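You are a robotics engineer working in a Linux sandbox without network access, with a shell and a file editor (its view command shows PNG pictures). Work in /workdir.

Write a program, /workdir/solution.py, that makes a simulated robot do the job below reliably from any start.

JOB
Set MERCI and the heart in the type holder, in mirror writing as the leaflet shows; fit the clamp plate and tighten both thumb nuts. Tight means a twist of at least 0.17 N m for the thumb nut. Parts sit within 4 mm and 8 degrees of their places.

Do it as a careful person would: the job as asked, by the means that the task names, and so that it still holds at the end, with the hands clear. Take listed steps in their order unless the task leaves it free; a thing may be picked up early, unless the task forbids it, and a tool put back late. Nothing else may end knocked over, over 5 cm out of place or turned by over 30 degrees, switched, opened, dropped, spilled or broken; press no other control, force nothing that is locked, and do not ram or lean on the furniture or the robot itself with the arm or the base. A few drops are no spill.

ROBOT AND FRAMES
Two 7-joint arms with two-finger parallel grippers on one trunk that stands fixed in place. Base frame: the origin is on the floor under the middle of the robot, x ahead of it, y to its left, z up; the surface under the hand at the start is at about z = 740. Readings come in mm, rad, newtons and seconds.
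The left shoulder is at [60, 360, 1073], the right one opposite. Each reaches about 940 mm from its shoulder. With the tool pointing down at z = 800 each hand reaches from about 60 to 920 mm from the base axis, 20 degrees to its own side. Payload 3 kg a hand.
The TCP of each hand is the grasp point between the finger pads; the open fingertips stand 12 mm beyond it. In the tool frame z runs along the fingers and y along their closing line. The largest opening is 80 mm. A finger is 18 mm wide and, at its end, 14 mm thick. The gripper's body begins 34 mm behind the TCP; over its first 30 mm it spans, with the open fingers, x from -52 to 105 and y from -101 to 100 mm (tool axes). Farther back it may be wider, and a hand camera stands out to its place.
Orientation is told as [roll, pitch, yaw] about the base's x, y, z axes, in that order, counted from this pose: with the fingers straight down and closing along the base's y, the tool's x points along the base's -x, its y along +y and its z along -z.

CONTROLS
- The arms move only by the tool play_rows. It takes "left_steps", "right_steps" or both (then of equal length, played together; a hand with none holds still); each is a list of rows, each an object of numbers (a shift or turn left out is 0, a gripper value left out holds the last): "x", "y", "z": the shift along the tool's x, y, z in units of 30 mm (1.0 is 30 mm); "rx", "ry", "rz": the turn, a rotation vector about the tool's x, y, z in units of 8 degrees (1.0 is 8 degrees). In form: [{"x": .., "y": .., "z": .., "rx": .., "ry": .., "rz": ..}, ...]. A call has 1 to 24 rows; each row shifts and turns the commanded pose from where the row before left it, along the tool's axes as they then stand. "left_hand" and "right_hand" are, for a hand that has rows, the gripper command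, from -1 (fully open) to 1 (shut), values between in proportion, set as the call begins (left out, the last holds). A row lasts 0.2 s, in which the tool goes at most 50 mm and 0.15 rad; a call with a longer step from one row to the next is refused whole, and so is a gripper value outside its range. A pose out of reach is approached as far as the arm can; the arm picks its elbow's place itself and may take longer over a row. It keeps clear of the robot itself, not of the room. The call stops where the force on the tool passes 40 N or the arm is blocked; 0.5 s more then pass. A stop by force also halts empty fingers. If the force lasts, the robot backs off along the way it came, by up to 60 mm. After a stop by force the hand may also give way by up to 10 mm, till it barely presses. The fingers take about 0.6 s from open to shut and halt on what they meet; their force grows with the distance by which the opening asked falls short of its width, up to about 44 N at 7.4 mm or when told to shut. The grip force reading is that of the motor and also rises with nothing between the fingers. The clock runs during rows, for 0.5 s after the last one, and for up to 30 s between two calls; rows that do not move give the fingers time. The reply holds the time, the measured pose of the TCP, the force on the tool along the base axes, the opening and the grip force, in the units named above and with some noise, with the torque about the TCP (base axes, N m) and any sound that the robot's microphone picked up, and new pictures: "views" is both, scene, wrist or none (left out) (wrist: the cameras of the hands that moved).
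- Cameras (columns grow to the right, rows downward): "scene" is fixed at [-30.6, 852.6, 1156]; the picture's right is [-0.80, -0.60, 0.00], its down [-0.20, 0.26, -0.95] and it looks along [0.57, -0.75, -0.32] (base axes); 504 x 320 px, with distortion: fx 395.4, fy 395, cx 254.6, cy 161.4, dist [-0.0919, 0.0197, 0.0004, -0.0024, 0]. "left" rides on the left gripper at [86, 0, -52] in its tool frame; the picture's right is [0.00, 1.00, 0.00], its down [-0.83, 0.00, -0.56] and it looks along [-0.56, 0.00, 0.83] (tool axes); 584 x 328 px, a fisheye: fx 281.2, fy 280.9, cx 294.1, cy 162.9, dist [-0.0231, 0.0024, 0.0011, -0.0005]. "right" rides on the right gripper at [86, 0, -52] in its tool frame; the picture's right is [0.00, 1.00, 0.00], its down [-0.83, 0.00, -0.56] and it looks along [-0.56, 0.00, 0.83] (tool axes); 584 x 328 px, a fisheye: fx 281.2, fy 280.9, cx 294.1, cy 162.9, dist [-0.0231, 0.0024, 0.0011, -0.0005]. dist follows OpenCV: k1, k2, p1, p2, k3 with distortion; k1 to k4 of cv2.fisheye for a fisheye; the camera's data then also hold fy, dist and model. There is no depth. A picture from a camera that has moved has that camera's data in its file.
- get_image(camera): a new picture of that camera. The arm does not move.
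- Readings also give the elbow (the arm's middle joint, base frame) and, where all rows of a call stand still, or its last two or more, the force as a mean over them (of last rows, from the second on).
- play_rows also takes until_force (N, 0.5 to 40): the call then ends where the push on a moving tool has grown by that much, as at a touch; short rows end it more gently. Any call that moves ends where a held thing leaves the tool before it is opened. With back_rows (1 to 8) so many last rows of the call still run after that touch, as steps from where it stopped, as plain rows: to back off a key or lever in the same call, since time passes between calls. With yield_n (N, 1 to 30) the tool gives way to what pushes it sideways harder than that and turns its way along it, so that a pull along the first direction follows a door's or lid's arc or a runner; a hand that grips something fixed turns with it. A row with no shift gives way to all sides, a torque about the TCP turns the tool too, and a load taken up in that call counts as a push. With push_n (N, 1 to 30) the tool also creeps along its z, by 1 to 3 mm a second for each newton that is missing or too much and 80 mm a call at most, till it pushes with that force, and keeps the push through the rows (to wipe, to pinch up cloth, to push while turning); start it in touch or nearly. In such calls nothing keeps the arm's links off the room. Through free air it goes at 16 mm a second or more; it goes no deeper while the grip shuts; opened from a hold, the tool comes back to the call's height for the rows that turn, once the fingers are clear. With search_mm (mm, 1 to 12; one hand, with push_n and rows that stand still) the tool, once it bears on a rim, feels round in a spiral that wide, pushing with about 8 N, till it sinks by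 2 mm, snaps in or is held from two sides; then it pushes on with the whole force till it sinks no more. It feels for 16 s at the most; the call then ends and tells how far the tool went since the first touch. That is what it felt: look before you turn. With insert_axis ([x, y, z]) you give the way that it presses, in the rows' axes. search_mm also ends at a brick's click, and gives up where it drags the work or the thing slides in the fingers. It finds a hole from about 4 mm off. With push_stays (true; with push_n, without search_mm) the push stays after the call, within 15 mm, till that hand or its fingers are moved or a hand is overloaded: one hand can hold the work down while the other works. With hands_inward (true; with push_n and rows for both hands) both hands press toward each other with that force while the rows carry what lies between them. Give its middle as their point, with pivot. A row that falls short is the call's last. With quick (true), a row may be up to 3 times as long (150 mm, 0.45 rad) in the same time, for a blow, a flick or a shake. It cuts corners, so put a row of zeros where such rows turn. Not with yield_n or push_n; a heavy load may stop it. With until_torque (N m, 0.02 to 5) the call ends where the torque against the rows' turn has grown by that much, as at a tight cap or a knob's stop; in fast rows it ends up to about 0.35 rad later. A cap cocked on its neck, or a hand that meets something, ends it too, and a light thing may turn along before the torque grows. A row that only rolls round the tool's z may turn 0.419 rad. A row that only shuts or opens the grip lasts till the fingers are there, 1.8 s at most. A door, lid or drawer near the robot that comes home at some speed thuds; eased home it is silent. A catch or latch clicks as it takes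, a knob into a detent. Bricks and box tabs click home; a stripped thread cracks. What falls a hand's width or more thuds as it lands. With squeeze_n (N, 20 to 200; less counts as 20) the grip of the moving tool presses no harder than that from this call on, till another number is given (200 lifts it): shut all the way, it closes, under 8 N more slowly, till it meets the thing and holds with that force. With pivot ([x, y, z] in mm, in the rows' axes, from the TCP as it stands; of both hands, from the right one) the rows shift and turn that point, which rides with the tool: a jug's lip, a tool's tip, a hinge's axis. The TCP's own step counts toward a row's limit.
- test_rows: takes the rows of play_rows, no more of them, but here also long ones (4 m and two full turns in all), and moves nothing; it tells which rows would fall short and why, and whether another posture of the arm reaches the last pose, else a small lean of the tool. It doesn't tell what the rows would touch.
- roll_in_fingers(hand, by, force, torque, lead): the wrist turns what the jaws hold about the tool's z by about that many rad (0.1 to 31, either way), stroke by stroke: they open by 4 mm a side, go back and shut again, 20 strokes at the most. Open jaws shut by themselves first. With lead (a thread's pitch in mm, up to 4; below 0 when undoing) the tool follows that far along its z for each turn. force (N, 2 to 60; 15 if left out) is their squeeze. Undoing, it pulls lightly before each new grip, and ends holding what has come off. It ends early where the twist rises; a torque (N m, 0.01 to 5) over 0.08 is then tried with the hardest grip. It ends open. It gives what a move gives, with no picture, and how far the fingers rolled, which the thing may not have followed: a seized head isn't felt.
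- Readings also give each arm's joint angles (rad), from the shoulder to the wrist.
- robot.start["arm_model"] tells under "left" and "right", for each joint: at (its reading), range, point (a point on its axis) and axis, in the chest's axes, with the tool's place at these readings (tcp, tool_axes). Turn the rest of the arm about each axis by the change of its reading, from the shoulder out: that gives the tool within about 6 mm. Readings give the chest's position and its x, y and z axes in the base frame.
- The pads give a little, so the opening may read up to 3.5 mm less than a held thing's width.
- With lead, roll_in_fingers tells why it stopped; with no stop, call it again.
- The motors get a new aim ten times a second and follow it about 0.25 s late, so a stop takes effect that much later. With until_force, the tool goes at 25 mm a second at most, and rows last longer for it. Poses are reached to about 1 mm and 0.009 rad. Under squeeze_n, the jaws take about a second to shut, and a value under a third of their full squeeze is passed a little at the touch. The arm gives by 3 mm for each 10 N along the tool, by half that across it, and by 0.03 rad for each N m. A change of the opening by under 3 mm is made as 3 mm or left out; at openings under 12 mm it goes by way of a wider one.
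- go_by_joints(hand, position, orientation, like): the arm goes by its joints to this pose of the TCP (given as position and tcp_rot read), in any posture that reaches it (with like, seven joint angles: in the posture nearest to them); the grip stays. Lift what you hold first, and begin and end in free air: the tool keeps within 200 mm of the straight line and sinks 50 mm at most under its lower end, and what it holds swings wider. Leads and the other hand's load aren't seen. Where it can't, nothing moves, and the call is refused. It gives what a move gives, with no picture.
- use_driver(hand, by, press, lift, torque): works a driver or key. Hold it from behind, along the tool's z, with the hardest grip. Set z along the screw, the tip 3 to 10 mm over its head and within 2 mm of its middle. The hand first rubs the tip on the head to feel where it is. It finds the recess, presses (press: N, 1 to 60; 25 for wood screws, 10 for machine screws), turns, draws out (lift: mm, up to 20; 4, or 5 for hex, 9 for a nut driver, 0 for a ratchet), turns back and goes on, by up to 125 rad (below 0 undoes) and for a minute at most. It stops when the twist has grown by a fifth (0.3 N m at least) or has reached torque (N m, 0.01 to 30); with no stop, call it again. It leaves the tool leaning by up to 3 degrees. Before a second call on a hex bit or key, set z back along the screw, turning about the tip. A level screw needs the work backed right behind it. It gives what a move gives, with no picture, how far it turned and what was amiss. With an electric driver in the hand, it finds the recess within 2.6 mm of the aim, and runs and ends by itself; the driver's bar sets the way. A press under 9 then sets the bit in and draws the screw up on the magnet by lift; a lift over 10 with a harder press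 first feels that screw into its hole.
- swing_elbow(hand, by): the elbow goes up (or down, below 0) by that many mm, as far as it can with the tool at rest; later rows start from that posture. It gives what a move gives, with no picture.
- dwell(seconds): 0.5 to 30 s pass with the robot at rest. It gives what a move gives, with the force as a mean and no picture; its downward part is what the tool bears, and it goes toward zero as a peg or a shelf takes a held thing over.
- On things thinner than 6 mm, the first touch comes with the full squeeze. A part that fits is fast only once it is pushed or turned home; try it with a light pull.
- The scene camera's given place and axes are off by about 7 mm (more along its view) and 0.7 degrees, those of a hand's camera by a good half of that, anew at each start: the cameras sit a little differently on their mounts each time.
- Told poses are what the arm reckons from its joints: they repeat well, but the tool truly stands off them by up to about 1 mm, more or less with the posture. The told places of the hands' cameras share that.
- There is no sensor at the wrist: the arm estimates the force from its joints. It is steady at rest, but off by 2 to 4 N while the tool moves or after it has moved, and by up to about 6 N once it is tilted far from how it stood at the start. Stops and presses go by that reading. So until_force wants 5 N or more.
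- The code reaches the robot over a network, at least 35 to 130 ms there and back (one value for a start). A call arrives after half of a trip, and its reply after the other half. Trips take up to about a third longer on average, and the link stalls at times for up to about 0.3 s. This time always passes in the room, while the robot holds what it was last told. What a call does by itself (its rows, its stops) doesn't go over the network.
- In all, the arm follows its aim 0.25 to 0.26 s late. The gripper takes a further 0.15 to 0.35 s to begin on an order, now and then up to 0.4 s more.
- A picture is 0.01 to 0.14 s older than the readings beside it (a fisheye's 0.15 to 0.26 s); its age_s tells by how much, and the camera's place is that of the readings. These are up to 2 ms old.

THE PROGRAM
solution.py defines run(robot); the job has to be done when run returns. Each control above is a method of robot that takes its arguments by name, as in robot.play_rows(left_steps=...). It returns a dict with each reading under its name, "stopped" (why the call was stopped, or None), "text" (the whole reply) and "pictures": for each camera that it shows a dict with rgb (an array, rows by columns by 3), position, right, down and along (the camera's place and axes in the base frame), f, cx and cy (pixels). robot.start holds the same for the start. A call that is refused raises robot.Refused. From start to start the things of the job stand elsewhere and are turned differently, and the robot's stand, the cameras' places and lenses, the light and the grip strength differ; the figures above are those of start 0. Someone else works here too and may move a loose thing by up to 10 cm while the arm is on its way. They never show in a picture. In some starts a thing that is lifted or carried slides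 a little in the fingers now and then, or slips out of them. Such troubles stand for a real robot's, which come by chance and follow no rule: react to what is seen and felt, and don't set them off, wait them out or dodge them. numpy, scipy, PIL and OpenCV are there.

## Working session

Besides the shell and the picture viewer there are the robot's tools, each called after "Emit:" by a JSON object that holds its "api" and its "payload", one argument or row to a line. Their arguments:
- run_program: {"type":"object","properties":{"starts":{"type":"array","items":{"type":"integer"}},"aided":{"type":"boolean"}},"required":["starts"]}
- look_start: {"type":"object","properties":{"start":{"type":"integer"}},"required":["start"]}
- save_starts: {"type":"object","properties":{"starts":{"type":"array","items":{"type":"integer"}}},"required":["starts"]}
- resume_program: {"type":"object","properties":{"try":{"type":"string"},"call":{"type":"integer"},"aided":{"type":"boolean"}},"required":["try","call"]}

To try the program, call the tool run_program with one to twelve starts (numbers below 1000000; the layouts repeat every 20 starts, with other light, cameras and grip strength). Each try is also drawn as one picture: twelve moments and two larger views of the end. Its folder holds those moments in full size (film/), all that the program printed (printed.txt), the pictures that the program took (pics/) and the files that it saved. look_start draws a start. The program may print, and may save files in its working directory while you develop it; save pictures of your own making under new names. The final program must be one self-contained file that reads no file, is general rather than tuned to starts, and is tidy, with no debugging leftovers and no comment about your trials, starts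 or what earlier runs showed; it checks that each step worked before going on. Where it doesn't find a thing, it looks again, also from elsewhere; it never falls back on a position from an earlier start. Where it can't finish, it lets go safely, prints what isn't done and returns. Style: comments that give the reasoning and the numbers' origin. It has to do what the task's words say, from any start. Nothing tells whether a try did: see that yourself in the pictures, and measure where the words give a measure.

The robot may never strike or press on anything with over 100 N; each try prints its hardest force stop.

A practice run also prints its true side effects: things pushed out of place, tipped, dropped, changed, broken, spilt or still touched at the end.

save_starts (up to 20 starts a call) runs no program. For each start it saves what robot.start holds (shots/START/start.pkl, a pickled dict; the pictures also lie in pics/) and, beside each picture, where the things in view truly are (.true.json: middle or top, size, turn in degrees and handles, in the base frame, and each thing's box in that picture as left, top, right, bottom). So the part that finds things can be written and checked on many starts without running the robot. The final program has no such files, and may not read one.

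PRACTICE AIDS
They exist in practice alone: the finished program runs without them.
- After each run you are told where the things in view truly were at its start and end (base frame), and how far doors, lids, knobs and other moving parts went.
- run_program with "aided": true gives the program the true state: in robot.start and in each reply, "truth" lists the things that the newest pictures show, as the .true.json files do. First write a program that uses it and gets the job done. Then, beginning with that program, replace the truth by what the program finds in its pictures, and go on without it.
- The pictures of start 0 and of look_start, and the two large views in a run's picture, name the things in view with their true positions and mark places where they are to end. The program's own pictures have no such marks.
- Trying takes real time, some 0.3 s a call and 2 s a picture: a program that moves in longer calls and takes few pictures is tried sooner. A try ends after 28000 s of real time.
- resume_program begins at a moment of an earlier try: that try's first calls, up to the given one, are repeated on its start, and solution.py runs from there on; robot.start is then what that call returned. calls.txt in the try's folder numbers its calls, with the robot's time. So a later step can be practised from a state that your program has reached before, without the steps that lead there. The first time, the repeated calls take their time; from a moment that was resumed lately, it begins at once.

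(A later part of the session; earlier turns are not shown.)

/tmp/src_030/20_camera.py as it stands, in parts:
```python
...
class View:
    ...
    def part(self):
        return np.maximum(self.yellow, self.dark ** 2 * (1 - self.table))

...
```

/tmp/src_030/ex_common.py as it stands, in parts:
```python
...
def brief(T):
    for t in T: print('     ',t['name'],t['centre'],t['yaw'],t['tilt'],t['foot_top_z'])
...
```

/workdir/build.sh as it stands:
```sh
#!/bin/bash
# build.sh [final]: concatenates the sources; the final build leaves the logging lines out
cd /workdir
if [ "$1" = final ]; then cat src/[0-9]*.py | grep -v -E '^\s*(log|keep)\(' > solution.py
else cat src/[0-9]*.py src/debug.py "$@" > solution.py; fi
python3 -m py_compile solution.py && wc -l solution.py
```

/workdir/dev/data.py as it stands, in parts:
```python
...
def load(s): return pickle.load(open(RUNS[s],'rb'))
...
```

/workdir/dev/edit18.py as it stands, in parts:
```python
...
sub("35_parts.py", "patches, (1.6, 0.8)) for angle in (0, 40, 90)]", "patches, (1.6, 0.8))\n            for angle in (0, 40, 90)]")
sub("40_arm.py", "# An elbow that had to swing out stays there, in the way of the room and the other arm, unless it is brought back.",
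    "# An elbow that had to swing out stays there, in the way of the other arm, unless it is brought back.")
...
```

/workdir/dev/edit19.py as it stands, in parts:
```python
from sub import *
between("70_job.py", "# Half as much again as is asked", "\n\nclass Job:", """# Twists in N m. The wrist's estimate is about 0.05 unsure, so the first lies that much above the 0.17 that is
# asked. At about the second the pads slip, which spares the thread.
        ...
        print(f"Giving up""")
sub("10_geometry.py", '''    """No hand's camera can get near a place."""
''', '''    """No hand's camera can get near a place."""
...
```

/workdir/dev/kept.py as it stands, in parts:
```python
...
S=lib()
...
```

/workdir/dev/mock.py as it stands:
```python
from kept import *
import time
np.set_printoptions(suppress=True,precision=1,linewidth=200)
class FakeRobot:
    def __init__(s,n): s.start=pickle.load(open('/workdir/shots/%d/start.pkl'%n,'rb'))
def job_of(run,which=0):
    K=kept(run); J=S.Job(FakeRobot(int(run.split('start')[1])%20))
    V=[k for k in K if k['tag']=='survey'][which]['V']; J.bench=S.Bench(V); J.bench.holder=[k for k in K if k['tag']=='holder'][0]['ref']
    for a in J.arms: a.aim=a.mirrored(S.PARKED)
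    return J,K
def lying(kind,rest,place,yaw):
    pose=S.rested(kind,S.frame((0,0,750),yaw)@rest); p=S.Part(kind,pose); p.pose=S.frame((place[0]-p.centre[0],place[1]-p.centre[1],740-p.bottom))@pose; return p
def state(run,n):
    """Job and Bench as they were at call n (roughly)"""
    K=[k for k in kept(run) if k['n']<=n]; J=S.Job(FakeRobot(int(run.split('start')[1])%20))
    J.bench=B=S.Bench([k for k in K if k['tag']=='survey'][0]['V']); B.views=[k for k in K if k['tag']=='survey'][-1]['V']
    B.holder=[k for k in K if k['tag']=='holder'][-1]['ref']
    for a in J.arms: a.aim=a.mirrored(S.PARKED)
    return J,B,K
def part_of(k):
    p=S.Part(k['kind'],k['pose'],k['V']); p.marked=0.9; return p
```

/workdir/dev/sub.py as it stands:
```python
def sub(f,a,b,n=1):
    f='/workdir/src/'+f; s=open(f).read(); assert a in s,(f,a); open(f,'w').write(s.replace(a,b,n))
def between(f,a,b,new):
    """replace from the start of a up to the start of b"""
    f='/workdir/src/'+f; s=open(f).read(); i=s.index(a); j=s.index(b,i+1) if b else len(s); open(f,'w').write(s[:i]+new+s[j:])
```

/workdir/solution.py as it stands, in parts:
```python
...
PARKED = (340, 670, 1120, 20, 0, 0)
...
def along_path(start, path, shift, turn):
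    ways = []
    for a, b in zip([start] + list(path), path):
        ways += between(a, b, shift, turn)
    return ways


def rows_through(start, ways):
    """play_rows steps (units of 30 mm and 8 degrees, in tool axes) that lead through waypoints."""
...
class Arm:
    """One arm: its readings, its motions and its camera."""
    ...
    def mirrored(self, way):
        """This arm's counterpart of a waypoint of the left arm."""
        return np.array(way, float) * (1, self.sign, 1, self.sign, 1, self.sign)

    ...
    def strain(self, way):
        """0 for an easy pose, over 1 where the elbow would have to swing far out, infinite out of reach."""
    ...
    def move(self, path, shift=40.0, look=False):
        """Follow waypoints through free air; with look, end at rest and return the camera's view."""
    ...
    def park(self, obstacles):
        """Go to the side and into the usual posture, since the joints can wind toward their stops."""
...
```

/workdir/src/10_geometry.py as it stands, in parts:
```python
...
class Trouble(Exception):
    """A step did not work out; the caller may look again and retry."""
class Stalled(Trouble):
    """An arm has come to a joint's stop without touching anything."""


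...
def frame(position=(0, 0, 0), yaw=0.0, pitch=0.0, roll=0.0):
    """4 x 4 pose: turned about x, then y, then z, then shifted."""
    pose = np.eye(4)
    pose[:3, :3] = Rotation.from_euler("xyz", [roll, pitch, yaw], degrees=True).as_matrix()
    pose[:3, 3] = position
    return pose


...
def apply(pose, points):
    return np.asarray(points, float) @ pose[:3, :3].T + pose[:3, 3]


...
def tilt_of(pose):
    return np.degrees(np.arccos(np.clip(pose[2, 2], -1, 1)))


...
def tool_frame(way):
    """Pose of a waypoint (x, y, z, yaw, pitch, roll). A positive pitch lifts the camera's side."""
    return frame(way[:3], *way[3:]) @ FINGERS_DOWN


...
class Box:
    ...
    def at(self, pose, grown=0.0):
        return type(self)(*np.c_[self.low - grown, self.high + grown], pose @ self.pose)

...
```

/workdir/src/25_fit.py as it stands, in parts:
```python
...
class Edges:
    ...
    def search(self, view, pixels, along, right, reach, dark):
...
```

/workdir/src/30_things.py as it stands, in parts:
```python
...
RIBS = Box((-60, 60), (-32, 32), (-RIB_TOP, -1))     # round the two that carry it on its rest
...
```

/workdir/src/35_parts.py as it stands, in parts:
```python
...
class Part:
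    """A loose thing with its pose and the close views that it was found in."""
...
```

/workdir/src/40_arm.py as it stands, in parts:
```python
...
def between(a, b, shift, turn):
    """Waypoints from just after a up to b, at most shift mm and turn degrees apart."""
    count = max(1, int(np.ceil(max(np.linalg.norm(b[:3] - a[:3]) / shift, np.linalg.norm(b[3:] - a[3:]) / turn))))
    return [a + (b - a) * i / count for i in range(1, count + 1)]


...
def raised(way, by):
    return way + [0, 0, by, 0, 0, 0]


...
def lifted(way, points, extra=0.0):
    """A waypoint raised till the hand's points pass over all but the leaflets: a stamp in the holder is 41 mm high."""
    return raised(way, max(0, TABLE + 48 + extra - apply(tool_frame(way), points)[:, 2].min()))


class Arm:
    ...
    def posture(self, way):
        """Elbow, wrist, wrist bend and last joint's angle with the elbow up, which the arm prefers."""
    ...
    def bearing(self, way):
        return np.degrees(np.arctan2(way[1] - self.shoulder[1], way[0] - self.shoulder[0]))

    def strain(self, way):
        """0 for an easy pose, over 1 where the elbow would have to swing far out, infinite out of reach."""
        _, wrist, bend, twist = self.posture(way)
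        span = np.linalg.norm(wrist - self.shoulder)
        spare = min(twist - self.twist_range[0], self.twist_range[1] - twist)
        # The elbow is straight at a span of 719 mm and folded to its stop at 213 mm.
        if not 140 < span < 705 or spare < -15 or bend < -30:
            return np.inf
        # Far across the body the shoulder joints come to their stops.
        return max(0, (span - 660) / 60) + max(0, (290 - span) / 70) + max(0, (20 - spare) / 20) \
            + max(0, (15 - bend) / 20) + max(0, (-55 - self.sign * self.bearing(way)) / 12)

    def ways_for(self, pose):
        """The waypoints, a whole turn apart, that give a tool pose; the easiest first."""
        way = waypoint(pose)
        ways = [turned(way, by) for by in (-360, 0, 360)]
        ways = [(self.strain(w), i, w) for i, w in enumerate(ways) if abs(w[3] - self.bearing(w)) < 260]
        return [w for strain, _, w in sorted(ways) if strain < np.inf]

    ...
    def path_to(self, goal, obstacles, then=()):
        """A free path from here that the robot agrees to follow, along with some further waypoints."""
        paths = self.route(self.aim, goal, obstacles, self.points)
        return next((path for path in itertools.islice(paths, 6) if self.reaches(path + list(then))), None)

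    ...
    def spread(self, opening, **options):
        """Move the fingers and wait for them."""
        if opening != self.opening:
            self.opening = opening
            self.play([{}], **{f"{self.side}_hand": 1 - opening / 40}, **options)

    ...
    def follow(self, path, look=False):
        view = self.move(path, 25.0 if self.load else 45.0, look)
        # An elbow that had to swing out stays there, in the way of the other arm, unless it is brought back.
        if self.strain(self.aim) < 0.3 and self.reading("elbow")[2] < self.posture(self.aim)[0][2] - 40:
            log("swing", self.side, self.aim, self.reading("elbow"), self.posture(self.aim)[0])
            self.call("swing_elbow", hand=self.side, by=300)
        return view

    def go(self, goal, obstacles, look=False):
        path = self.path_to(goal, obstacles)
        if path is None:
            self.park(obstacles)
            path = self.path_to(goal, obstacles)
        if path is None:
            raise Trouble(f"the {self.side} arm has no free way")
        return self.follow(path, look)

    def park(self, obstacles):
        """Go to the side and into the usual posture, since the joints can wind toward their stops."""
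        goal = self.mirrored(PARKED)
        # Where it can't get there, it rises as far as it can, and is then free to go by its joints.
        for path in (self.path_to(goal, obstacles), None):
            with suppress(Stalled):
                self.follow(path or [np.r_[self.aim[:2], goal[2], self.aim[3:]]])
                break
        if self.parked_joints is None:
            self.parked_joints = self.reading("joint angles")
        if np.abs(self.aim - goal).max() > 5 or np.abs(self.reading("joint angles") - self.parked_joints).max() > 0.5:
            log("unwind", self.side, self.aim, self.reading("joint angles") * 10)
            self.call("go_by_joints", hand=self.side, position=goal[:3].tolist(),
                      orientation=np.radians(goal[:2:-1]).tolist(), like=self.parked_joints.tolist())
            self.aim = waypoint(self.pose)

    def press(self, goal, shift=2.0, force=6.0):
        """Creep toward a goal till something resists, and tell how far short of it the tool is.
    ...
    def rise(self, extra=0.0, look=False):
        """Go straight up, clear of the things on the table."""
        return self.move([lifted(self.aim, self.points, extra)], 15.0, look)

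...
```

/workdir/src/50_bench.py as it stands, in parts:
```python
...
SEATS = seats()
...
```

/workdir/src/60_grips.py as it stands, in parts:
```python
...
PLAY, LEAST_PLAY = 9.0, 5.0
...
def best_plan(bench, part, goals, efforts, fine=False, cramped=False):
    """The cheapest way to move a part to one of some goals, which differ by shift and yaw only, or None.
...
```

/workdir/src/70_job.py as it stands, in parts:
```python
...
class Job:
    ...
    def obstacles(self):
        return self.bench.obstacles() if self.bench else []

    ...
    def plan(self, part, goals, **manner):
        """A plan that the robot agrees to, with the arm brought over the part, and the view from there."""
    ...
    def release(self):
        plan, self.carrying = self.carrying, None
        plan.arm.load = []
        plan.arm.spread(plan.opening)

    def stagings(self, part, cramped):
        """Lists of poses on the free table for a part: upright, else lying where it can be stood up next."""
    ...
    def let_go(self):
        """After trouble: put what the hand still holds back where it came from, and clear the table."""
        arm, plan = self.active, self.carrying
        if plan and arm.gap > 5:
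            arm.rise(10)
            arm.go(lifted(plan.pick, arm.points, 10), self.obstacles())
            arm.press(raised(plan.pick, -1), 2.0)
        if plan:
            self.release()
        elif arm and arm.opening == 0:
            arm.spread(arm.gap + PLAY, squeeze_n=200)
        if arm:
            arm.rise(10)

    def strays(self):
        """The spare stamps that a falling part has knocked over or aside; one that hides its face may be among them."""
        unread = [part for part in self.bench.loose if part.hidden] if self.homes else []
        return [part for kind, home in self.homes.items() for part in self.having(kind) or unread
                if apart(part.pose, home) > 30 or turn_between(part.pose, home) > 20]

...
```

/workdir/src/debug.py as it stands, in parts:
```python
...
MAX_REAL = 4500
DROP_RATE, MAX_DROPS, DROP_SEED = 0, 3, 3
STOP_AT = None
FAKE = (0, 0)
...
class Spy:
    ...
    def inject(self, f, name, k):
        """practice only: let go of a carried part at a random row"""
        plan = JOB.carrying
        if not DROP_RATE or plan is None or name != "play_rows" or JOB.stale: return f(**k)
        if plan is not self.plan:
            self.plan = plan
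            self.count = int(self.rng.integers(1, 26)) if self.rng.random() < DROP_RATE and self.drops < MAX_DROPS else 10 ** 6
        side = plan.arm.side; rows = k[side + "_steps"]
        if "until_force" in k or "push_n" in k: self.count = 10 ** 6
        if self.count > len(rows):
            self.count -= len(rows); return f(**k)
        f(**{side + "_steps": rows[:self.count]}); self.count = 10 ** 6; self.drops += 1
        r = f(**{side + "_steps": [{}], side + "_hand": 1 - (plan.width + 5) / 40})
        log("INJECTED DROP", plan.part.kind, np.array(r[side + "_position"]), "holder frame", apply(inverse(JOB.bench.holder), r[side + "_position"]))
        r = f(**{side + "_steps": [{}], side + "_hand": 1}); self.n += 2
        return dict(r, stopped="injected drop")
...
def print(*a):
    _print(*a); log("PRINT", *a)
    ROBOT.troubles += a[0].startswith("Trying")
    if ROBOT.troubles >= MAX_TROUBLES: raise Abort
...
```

Emit:
{"api": "resume_program", "payload": {
  "try": "038_start67",
  "call": 319
}}

```text
start 67: the program ran to its end; ended at 591 s after 22 calls; force stops 0; side effects: wj nut is still touched; picture: runs/040_start67/film.png
truly, at the start (base frame, mm): type holder middle [316.0, -73.0, 757.0], turned -86.0 degrees; heart stamp middle [517.0, 184.0, 754.0], turned 6.0 degrees; letter i stamp middle [441.0, 305.0, 745.0], turned 141.0 degrees; letter c stamp middle [465.0, 55.0, 754.0], turned 103.0 degrees; letter r stamp middle [481.0, -115.0, 754.0], turned 81.0 degrees; letter e stamp middle [276.0, 131.0, 760.0], turned -140.0 degrees; letter m stamp middle [492.0, 123.0, 754.0], turned -63.0 degrees; clamp plate middle [372.0, -304.0, 756.0], turned -69.0 degrees; thumb nut middle [524.0, -258.0, 746.0],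 turned -52.0 degrees; thumb nut middle [286.0, -348.0, 750.0], turned 100.0 degrees; leaflet middle [686.0, -111.0, 873.0], turned -94.0 degrees; letter l stamp middle [365.0, 189.0, 760.0], turned -101.0 degrees; twine reel middle [810.0, 300.0, 770.0], turned -20.0 degrees; type board middle [340.0, 221.0, 743.0], turned -101.0 degrees; letter a stamp middle [314.0, 252.0, 760.0], turned -101.0 degrees; clamp rest middle [344.0, -315.0, 747.0], turned -69.0 degrees
truly, at the end (base frame, mm): type holder middle [317.0, -76.0, 757.0], turned -85.0 degrees; heart stamp middle [264.0, -44.0, 766.0], turned -85.0 degrees; letter i stamp middle [265.0, -61.0, 766.0], turned -85.0 degrees; letter c stamp middle [266.0, -74.0, 766.0], turned -85.0 degrees; letter r stamp middle [267.0, -89.0, 766.0], turned -85.0 degrees; letter e stamp middle [268.0, -102.0, 766.0], turned -85.0 degrees; letter m stamp middle [269.0, -117.0, 766.0], turned -85.0 degrees; clamp plate middle [266.0, -80.0, 762.0], turned 95.0 degrees; thumb nut middle [524.0, -258.0, 746.0], turned -52.0 degrees; thumb nut middle [293.0, -327.0, 820.0], turned 103.0 degrees; clamp rest middle [344.0, -315.0, 747.0], turned -69.0 degrees; small bead middle [378.0, -579.0, 754.0], turned -90.0 degrees; spacer bead middle [432.0, -579.0, 750.0], turned -90.0 degrees; small bead middle [378.0, -633.0, 754.0], turned -90.0 degrees; small bead middle [432.0, -633.0, 754.0], turned -90.0 degrees; bead peg board middle [405.0, -660.0, 747.0], turned -90.0 degrees
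 last pose from here; it does with the tool turned by [-0.209, 0.14, -0.07] rad about the base axes)
(0, 10, 0, 0, 0, 0) every row is in reach
(0, -10, 0, 0, 0, 0) left hand would fall short: row 1 (row 1: the arm would meet the other arm; short by 10.0 mm and 0.0 rad; no clear posture reaches the last pose from here; it does with the tool turned by [-0.209, 0.14, -0.07] rad about the base axes)
(0, 0, 0, 0, -10, 0) left hand would fall short: row 1 (row 1: the arm would meet the other arm; short by 0.0 mm and 0.175 rad; another posture of the arm reaches the last pose)
(0, 0, 0, 0, 10, 0) left hand would fall short: row 1 (row 1: the arm would meet the other arm; short by 0.0 mm and 0.087 rad; no clear posture reaches the last pose from here; it does with the tool turned by [-0.192, 0.14, -0.105] rad about the base axes)
(30, 0, 30, 0, 0, 0) left hand would fall short: row 1 (row 1: the arm would meet the other arm; short by 42.0 mm and 0.0 rad; no clear posture reaches the last pose from here; it does with the tool turned by [-0.227, -0.052, -0.105] rad about the base axes)
(0, 0, 30, 0, -20, 0) left hand would fall short: row 1 (row 1: the arm would meet the other arm; short by 30.0 mm and 0.349 rad; another posture of the arm reaches the last pose)
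(0, 0, 100, 0, 0, 0) left hand would fall short: row 1 (row 1: the arm would meet the other arm; short by 100.0 mm and 0.0 rad; no clear posture reaches the last pose from here; it does with the tool turned by [-0.419, 0.279, -0.14] rad about the base axes)
move (0, 0, 10, 0, 0, 0) [0. 0. 0. 0. 0. 0.] [ 62.3  57.7  22.5  72.7 -50.1  64.9 -63.8] 
move (10, 0, 0, 0, 0, 0) [ 9.5  0.  -0.1 -0.1  0.1 -0.1] [ 61.9  58.1  22.3  72.  -50.1  64.8 -64.6] 
move (0, 0, 0, 0, -7, 0) [ 0.8  0.2  0.5  0.4 -6.9 -0.1] [ 58.2  58.2  25.4  72.4 -45.8  62.9 -68.3] 
move (0, 0, 10, 0, 0, 0) [ 0.  -0.2  9.9  0.   0.   0. ] [ 44.1  67.6  51.4  70.9 -69.1  75.3 -62.3] 
move (0, 10, 0, 0, 0, 0) [ 0.1 10.   0.4  0.   0.  -0.1] [ 42.2  66.1  51.5  74.6 -69.1  74.3 -61.2] 
swing 100 [ 217.1   94.1 1179.9] [ 290.9 -328.5  817.5 -166.9   18.2   -2.7] t: 587.4 left_position: [290.9, -328.5, 817.5] left_tcp_rot: [-0.047, 0.318, -2.913] left_ft_force: [1.0, 0.9, -0.8] lef
  up [ 0.2  0.1  8.9  0.   0.  -0.1]
swing -100 [ 284.1  123.  1056.2] [ 291.  -327.7  826.5 -166.9   18.2   -2.7] t: 590.6 left_position: [291.0, -327.7, 826.5] left_tcp_rot: [-0.047, 0.318, -2.913] left_ft_force: [1.2, -0.1, -1.7] le
  up [-0.1 -0.3  1.7  0.   0.   0. ]
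```

```bash
cd /workdir && cat > src/ex6.py <<'EOF'
def log(*a): pass
def keep(*a): pass
import pickle
def run(robot):
    arms = [Arm(robot, "left"), Arm(robot, "right")]
    for arm in arms:
        arm.move([np.r_[arm.aim[:2], PARKED[2], arm.aim[3:]]]); arm.park([])
    rng = np.random.default_rng(0); out = []
    for arm in arms:
        n = 0
        while n < 350:
            way = arm.mirrored([rng.uniform(150, 450), rng.uniform(-480, 100), rng.uniform(755, 900), rng.uniform(-220, 90), rng.uniform(-30, 45), rng.uniform(-10, 10)])
            if arm.strain(way) > 2.5: continue
            n += 1
            via = np.r_[450, 0, 850, way[3], 0, 0]
            rows = rows_through(arm.aim, along_path(arm.aim, [via, way], 400, 60))
            text = robot.test_rows(**{arm.side + "_steps": rows})["text"]
            out.append((arm.side, way, len(rows), text))
    pickle.dump(out, open("tests.pkl", "wb"))
EOF
cat src/[0-9]*.py src/ex6.py > solution.py
```

```text
(no output)
```

Emit:
{"api": "run_program", "payload": {
  "starts": [0],
  "aided": true
}}

```text
start 0: the program ran to its end; ended at 84 s after 706 calls; force stops 0; side effects: none; picture: runs/041_start0/film.png
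truly, at the start (base frame, mm): type holder middle [425.0, 50.0, 757.0], turned 175.0 degrees; heart stamp middle [608.0, 388.0, 754.0], turned -32.0 degrees; letter i stamp middle [516.0, 157.0, 745.0], turned 161.0 degrees; letter c stamp middle [374.0, 367.0, 748.0], turned -144.0 degrees; letter r stamp middle [326.0, 371.0, 754.0], turned 9.0 degrees; letter e stamp middle [569.0, 151.0, 754.0], turned 7.0 degrees; letter m stamp middle [357.0, 241.0, 754.0], turned -110.0 degrees; clamp plate middle [399.0, -195.0, 756.0], turned -93.0 degrees; thumb nut middle [465.0, -220.0, 746.0], turned -122.0 degrees; thumb nut middle [560.0, 4.0, 746.0], turned -81.0 degrees; clamp rest middle [369.0, -194.0, 747.0], turned -93.0 degrees; leaflet middle [715.0, 33.0, 873.0], turned -85.0 degrees; letter a stamp middle [424.0, 311.0, 760.0], turned -90.0 degrees; small flower middle [368.0, 593.0, 758.0], turned -56.0 degrees; small flower middle [434.0, 627.0, 758.0], turned -22.0 degrees; letter l stamp middle [486.0, 259.0, 760.0], turned -90.0 degrees
truly, at the end (base frame, mm): type holder middle [425.0, 50.0, 757.0], turned 175.0 degrees; heart stamp middle [608.0, 388.0, 754.0], turned -32.0 degrees; letter i stamp middle [516.0, 157.0, 745.0], turned 161.0 degrees; letter c stamp middle [374.0, 367.0, 748.0], turned -144.0 degrees; letter r stamp middle [326.0, 371.0, 754.0], turned 9.0 degrees; letter e stamp middle [569.0, 151.0, 754.0], turned 7.0 degrees; letter m stamp middle [357.0, 241.0, 754.0], turned -110.0 degrees; clamp plate middle [399.0, -195.0, 756.0], turned -93.0 degrees; thumb nut middle [465.0, -220.0, 746.0], turned -122.0 degrees; thumb nut middle [560.0, 4.0, 746.0], turned -81.0 degrees; small flower middle [368.0, 659.0, 758.0],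 turned -73.0 degrees; small flower middle [367.0, 725.0, 758.0], turned -90.0 degrees; keychain bar middle [465.0, -770.0, 814.0], turned -90.0 degrees; small flower middle [368.0, 593.0, 758.0], turned -56.0 degrees; new bead middle [428.0, -641.0, 757.0], turned -90.0 degrees; small flower middle [434.0, 692.0, 758.0], turned -39.0 degrees
```

```bash
cd /workdir && ./build.sh >/dev/null; cd dev && cat > t67.py <<'EOF'
from mock import *
import re,collections
J=S.Job(FakeRobot(0)); A={a.side:a for a in J.arms}
T=pickle.load(open('/workdir/runs/041_start0/tests.pkl','rb'))
rows=[]
def dist(arm,way):
    other=arm.shoulder*(1,-1,1)
    elbow,wrist,_,_=arm.posture(way)
    pose=S.tool_frame(way)
    head=S.apply(pose,(0,0,-207))
    pts=np.vstack([np.linspace(wrist,elbow,6),head])
    d=np.linalg.norm(pts-other,axis=1)
    return d.min(), np.linalg.norm(wrist-other), np.linalg.norm(head-other), np.linalg.norm(S.apply(pose,S.HAND_POINTS)-other,axis=1).min(), pts[:,0].min(), min(wrist[0],head[0])
C=collections.Counter()
for side,way,n,text in T:
    m=re.search(r'\(row \d+: ([^;]*);',text); why=m.group(1) if m else 'ok'
    C[why]+=1
    rows.append((why,A[side].strain(way),*dist(A[side],way)))
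print(C)
print('frozen',dist(A['left'],np.array([280.6,-338.3,806.5,-167.2,25,-2.6])), A['left'].shoulder)
for col,name in ((2,'links'),(5,'hand'),(7,'x')):
  print(name)
  for lo in range(0,400,25):
    r=[x for x in rows if lo<=x[col]<lo+25]
    if r: print(lo,len(r),dict(collections.Counter(x[0][-14:] for x in r)))
EOF
python3 t67.py
```

```text
Counter({'ok': 638, 'the arm would meet the other arm': 48, "the arm would meet the robot's body": 14})
frozen (np.float64(158.72151944833803), np.float64(173.9725496038646), np.float64(158.72151944833803), np.float64(188.52562543220546), np.float64(125.43954271463983), np.float64(197.4601932290469)) [  59.9  360.  1072.8]
links
25 1 {' the other arm': 1}
50 2 {' the other arm': 2}
75 2 {' the other arm': 2}
100 10 {"e robot's body": 1, ' the other arm': 9}
125 7 {"e robot's body": 3, ' the other arm': 4}
150 19 {'ok': 5, ' the other arm': 13, "e robot's body": 1}
175 29 {'ok': 14, ' the other arm': 11, "e robot's body": 4}
200 39 {'ok': 32, "e robot's body": 2, ' the other arm': 5}
225 33 {'ok': 31, ' the other arm': 1, "e robot's body": 1}
250 34 {'ok': 34}
275 37 {'ok': 36, "e robot's body": 1}
300 65 {'ok': 65}
325 55 {'ok': 54, "e robot's body": 1}
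350 56 {'ok': 56}
375 50 {'ok': 50}
hand
25 1 {' the other arm': 1}
50 1 {' the other arm': 1}
75 8 {'ok': 2, ' the other arm': 6}
100 13 {"e robot's body": 2, ' the other arm': 9, 'ok': 2}
125 29 {'ok': 16, "e robot's body": 2, ' the other arm': 11}
150 35 {"e robot's body": 5, 'ok': 19, ' the other arm': 11}
175 42 {'ok': 34, ' the other arm': 6, "e robot's body": 2}
200 49 {'ok': 45, "e robot's body": 2, ' the other arm': 2}
225 57 {'ok': 56, ' the other arm': 1}
250 69 {'ok': 68, "e robot's body": 1}
275 65 {'ok': 65}
300 52 {'ok': 52}
325 54 {'ok': 54}
350 51 {'ok': 51}
375 44 {'ok': 44}
x
25 4 {'ok': 3, ' the other arm': 1}
50 4 {'ok': 3, ' the other arm': 1}
75 9 {'ok': 7, ' the other arm': 2}
100 9 {"e robot's body": 2, ' the other arm': 5, 'ok': 2}
125 32 {'ok': 23, ' the other arm': 9}
150 54 {'ok': 39, "e robot's body": 4, ' the other arm': 11}
175 52 {'ok': 46, ' the other arm': 3, "e robot's body": 3}
200 62 {'ok': 49, "e robot's body": 5, ' the other arm': 8}
225 89 {'ok': 82, ' the other arm': 7}
250 59 {'ok': 58, ' the other arm': 1}
275 62 {'ok': 62}
300 59 {'ok': 59}
325 76 {'ok': 76}
350 56 {'ok': 56}
375 26 {'ok': 26}
```

```bash
cd /workdir/dev && sed -i "s/for col,name in ((2,'links'),(5,'hand'),(7,'x')):/for col,name in ((3,'wrist'),(4,'head')):/; s/range(0,400,25)/range(100,325,25)/" t67.py && python3 t67.py
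```

```text
Counter({'ok': 638, 'the arm would meet the other arm': 48, "the arm would meet the robot's body": 14})
frozen (np.float64(158.72151944833803), np.float64(173.9725496038646), np.float64(158.72151944833803), np.float64(188.52562543220546), np.float64(125.43954271463983), np.float64(197.4601932290469)) [  59.9  360.  1072.8]
wrist
100 5 {' the other arm': 5}
125 4 {' the other arm': 3, "e robot's body": 1}
150 11 {"e robot's body": 2, ' the other arm': 9}
175 24 {'ok': 6, "e robot's body": 5, ' the other arm': 13}
200 31 {'ok': 19, "e robot's body": 1, ' the other arm': 11}
225 30 {'ok': 24, ' the other arm': 4, "e robot's body": 2}
250 29 {'ok': 27, "e robot's body": 1, ' the other arm': 1}
275 29 {'ok': 29}
300 53 {'ok': 53}
head
100 11 {"e robot's body": 1, ' the other arm': 10}
125 7 {"e robot's body": 3, ' the other arm': 4}
150 16 {'ok': 5, ' the other arm': 10, "e robot's body": 1}
175 27 {' the other arm': 14, 'ok': 11, "e robot's body": 2}
200 37 {'ok': 28, "e robot's body": 4, ' the other arm': 5}
225 31 {'ok': 31}
250 33 {'ok': 32, ' the other arm': 1}
275 36 {'ok': 34, "e robot's body": 2}
300 63 {'ok': 63}
```

```bash
cd /workdir/dev && python3 - <<'EOF'
from sub import *
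between('40_arm.py','''        # Far across the body the shoulder''','''    def ways_for''','''        # Far across the body the shoulder joints come to their stops, and the wrist meets the other arm
        # from 230 mm off its shoulder on.
        across = np.linalg.norm(wrist - self.shoulder * (1, -1, 1))
        return np.maximum(0, [(span - 660) / 60, (290 - span) / 70, (20 - spare) / 20, (15 - bend) / 20,
                              (-55 - self.sign * self.bearing(way)) / 12, (260 - across) / 30]).sum()

''')
between('40_arm.py','''    def go(self''','''    def park''','''    def go(self, goal, obstacles, look=False):
        """Go to a waypoint; if there is no way from here, or the arm stalls, by way of its waiting place."""
        with suppress(Stalled):
            if path := self.path_to(goal, obstacles):
                return self.follow(path, look)
        self.park(obstacles)
        if path := self.path_to(goal, obstacles):
            return self.follow(path, look)
        raise Trouble(f"the {self.side} arm has no free way")

''')
between('70_job.py','''        if plan and arm.gap > 5:
            arm.rise(10)''','''    def strays''','''        if plan and arm.gap > 5:
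            with suppress(Stalled):
                arm.rise(10)
            arm.go(lifted(plan.pick, arm.points, 2), self.obstacles())
            arm.press(raised(plan.pick, -1), 2.0)
        if plan:
            self.release()
        elif arm and arm.opening == 0:
            arm.spread(arm.gap + PLAY, squeeze_n=200)
        if arm:
            with suppress(Stalled):
                arm.rise(10)

''')
sub('10_geometry.py',"An arm has come to a joint's stop without touching anything.","An arm has come to a joint's stop or too near the robot itself, without touching anything.")
EOF
cd .. && ./build.sh >/dev/null; cd dev; cat > t67b.py <<'EOF'
from mock import *
J,B,K=state('038_start67',300)
ks=[k for k in K if k['tag']=='examine' and k['kind']=='nut']
nuts=[part_of(k) for k in ks[:2]]
B.loose=nuts
B.fitted={n:S.Part(n,B.holder@S.SEATS[n]) for n in S.WORD+('plate',)}
k0=[k for k in K if k['tag']=='plate'][0]; B.ribs=[S.RIBS.at(k0['pose'])]
for P in nuts:
  print(P.centre,S.tilt_of(P.pose),P.pose[:3,2])
  for name in S.NUTS:
    goals=[B.holder@S.SEATS[name]@S.frame((0,0,S.NUT_STARTED-S.NUT_HOME),f+y) for y in (0,20,-20) for f in (0,180)]
    p=S.best_plan(B,P,goals,J.efforts,fine=True); print(name,p and (p.arm.side,p.pick,p.place,p.arm.strain(p.pick)))
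  for goals in J.stagings(P,False):
    p=S.best_plan(B,P,goals,J.efforts); print('stage',p and (p.arm.side,p.pick,p.place,p.arm.strain(p.pick)))
    if p: break
EOF
python3 t67b.py; grep -h "plan nut" ../runs/0*_start{7,27,47}/log.txt | cut -c1-200
```

```text
[ 286.3 -347.7  750.3] 26.923507484175406 [-0.4 -0.1  0.9]
nut 1 None
nut 2 None
stage ('right', array([ 284. , -349.2,  760.8,    0.5,   22.3,   10.1]), array([360.5,  19. , 756. ,   0. ,  48. ,   0. ]), np.float64(0.6808091888089803))
[ 524.3 -257.3  745.5] 8.537736462515939e-07 [-0.  0.  1.]
nut 1 ('right', array([ 522.4, -258. ,  754.5,   18.1,   10. ,   -0. ]), array([ 270.5, -149.5,  785.5,   74.6,   10. ,    0. ]), np.float64(0.0))
nut 2 ('right', array([ 524.3, -257.3,  753.5,   18.1,   -0. ,   -0. ]), array([259.9, -11.1, 784.5,  74.6,  -0. ,   0. ]), np.float64(0.08660483606856859))
stage ('right', array([ 524.3, -257.3,  753.5,  -11.9,   -0. ,   -0. ]), array([358. ,  19. , 753.5,   0. ,   0. ,   0. ]), np.float64(0.08660483606856931))
 385   668 plan nut True left [283.5 -348.2 757.2 -160.3 24.6 2.8] [271.8 -149.6 784.5 -105.7 -0.0 -0.0] [0.0 0.0 13.5]
 405   706 plan nut True right [525.1 -257.6 753.5 17.9 0.0 0.0] [261.9 -11.9 784.5 74.6 -0.0 0.0] [0.0 0.0 13.5]
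 695  1248 plan nut {'fine': True} left [282.9 -349.0 757.3 -165.0 25.4 1.0] [273.6 -148.2 784.5 -104.7 0.0 -0.0] [0.0 0.0 13.5]
 753  1354 plan nut {'fine': True} left [282.5 -348.9 758.3 0.9 -16.0 6.4] [273.0 -148.0 785.5 -64.9 10.0 0.0] [0.0 0.0 14.5]
 764  1371 plan nut {'fine': True} left [282.9 -348.7 757.4 -163.6 26.7 0.6] [273.0 -148.0 784.5 -104.9 -0.0 0.0] [0.0 0.0 13.5]
 779  1398 plan nut {'fine': True} right [525.0 -257.2 753.5 12.4 0.0 0.0] [262.2 -10.2 784.5 74.4 -0.0 -0.0] [0.0 0.0 13.5]
 327   601 plan nut {'fine': True} left [284.6 -348.7 758.0 -177.9 25.7 -4.5] [272.1 -150.8 784.5 -245.3 0.0 0.0] [-1.5 0.0 13.5]
 352   655 plan nut {'fine': True} right [524.9 -257.7 753.5 7.4 -0.0 -0.0] [256.9 -14.7 784.5 76.3 0.0 0.0] [0.0 0.0 13.5]
 423   784 plan nut {'cramped': False} left [248.4 42.1 756.0 39.8 48.0 -0.0] [354.0 27.6 757.1 -120.0 -32.0 0.0] [-2.5 0.0 -5.0]
 455   877 plan nut {'cramped': False} left [348.2 22.4 759.9 -112.7 33.7 9.0] [351.8 23.9 757.2 -120.0 -21.0 0.0] [-8.0 0.0 7.0]
 477   923 plan nut {'fine': True} left [350.0 24.0 753.5 -111.5 0.0 0.0] [252.7 -11.6 784.5 -102.6 -0.0 0.0] [0.0 0.0 13.5]
```

```bash
cd /workdir && grep -l "fit the clamp plate: " runs/0[23]*/log.txt | while read f; do echo $f $(grep -E "^ *[0-9]+ +[0-9]+ plate " $f | tail -n +2 | head -3 | awk '{print $7,$8,$9,$NF" |"}') $(grep "fit the clamp plate: " $f | sed 's/.*plate: //' | cut -c1-50 | head -3 | tr '\n' ';'); done | cut -c1-260; echo; cat runs/03[0-8]*/log.txt | grep "PRINT Trying" | sed 's/.*PRINT Trying to //; s/ in row [0-9]* (.* hand)//; s/the stamp [A-Za-z]*/stamp/; s/nut [12]/nut/; s/left\|right//' | cut -c1-100 | sort | uniq -c | sort -rn | head -30
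```

```text
runs/024_start16/log.txt the left arm did not get where it was sent (None).;
runs/024_start9/log.txt -137.9 753.5] [523.6 1.38 | -28.8 744.6] [511.4 3.28 | the left arm did not get where it was sent (stoppe;the right arm did not get where it was sent (stopp;no hand can take the plate.;
runs/025_start13/log.txt -183.9 745.6] [451.4 4.02 | the right arm did not get where it was sent (injec;
runs/025_start18/log.txt -201.4 754.0] [454.0 0.99 | the left arm did not get where it was sent (stoppe;
runs/026_start24/log.txt 31.8 739.2] [349.3 0.41 | 32.9 739.5] [349.6 0.79 | 32.9 739.6] [349.5 0.85 | the right arm did not get where it was sent (injec;something is in the way where the plate was to go.;something is in the way where the plate was to go.;
runs/027_start20/log.txt -145.4 753.5] [410.1 4.85 | -145.3 753.5] [410.5 4.80 | -144.9 753.3] [410.3 4.97 | the left arm did not get where it was sent (stoppe;the plate is not where it was.;the plate is not where it was.;
runs/030_start36/log.txt -246.4 753.4] [542.0 1.11 | the right arm was stopped in row 3 (right hand): t;
runs/038_start72/log.txt -17.9 756.4] [429.4 9.82 | -17.5 756.6] [429.5 9.73 | -17.8 756.2] [429.6 9.69 | the left arm was stopped in row 7 (left hand): the;no hand can take the plate.;no hand can take the plate.;

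     15 set stamp: the  arm was stopped: the held thing left the tool; the commanded pose is now the measure
     11 put thumb nut on its stud: the  arm did not get where it was sent.
      9 fit the clamp plate: no hand can take the plate.
      5 set stamp: not all stamps and nuts were found.
      2 set stamp: the fingers met something on their way to the M.
      2 set stamp: the C has slid in the fingers.
      2 put thumb nut on its stud: the  arm was stopped: the held thing left the tool; the commanded pose is
      2 fit the clamp plate: the  arm was stopped: the held thing left the tool; the commanded pose is now t
      1 set stamp: the heart does not sit .
      1 set stamp: the heart did not go in.
      1 set stamp: the fingers met something on their way to the R.
      1 set stamp: the fingers met something on their way to the E.
      1 set stamp: the M is not where it was.
      1 put thumb nut on its stud: the nut does not sit .
      1 put thumb nut on its stud: the nut did not go in.
      1 put thumb nut on its stud: the fingers met something on their way to the nut.
```

```bash
cd /workdir/dev && python3 - <<'EOF'
from sub import *
sub('debug.py','DROP_RATE, MAX_DROPS, DROP_SEED = 0, 3, 3\nSTOP_AT = None','DROP_RATE, MAX_DROPS, DROP_SEED = 1, 2, 3\nDROP_KINDS, DROP_ROWS = ("plate",), (6, 24)\nSTOP_AT = "put thumb"')
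sub('debug.py','int(self.rng.integers(1, 26)) if self.rng.random() < DROP_RATE and','int(self.rng.integers(*DROP_ROWS)) if self.rng.random() < DROP_RATE and (not DROP_KINDS or plan.part.kind in DROP_KINDS) and')
EOF
cd .. && ./build.sh && python3 dev/lint.py | head -5; cat > dev/brief.sh <<'EOF'
#!/bin/bash
# brief.sh RUN: the troubles of each start
for f in /workdir/runs/$1*/log.txt; do echo "== $(echo $f | cut -d/ -f4) $(tail -1 $f | cut -c1-70)"; grep -E "PRINT|INJECTED|SOUND|$2" $f | sed 's/; the commanded pose is now the measured one//; s/stopped in row [0-9]* (.* hand): //' | cut -c1-170 | head -${3:-14}; done
EOF
chmod +x dev/brief.sh
```

```text
2260 solution.py
unused: []
_jinit unused local ['JOB']
undefined: set()
1662 131                     log("neighbour", part.kind, part in bench.loose, now.likeness, now.marked, now.edges, now.centre - part.centre)
1720 138         log("examine", spot, part.kind, found, part.likeness, part.marked, part.edges, part.centre, yaw_of(part.pose), tilt_of(part.pose))
```

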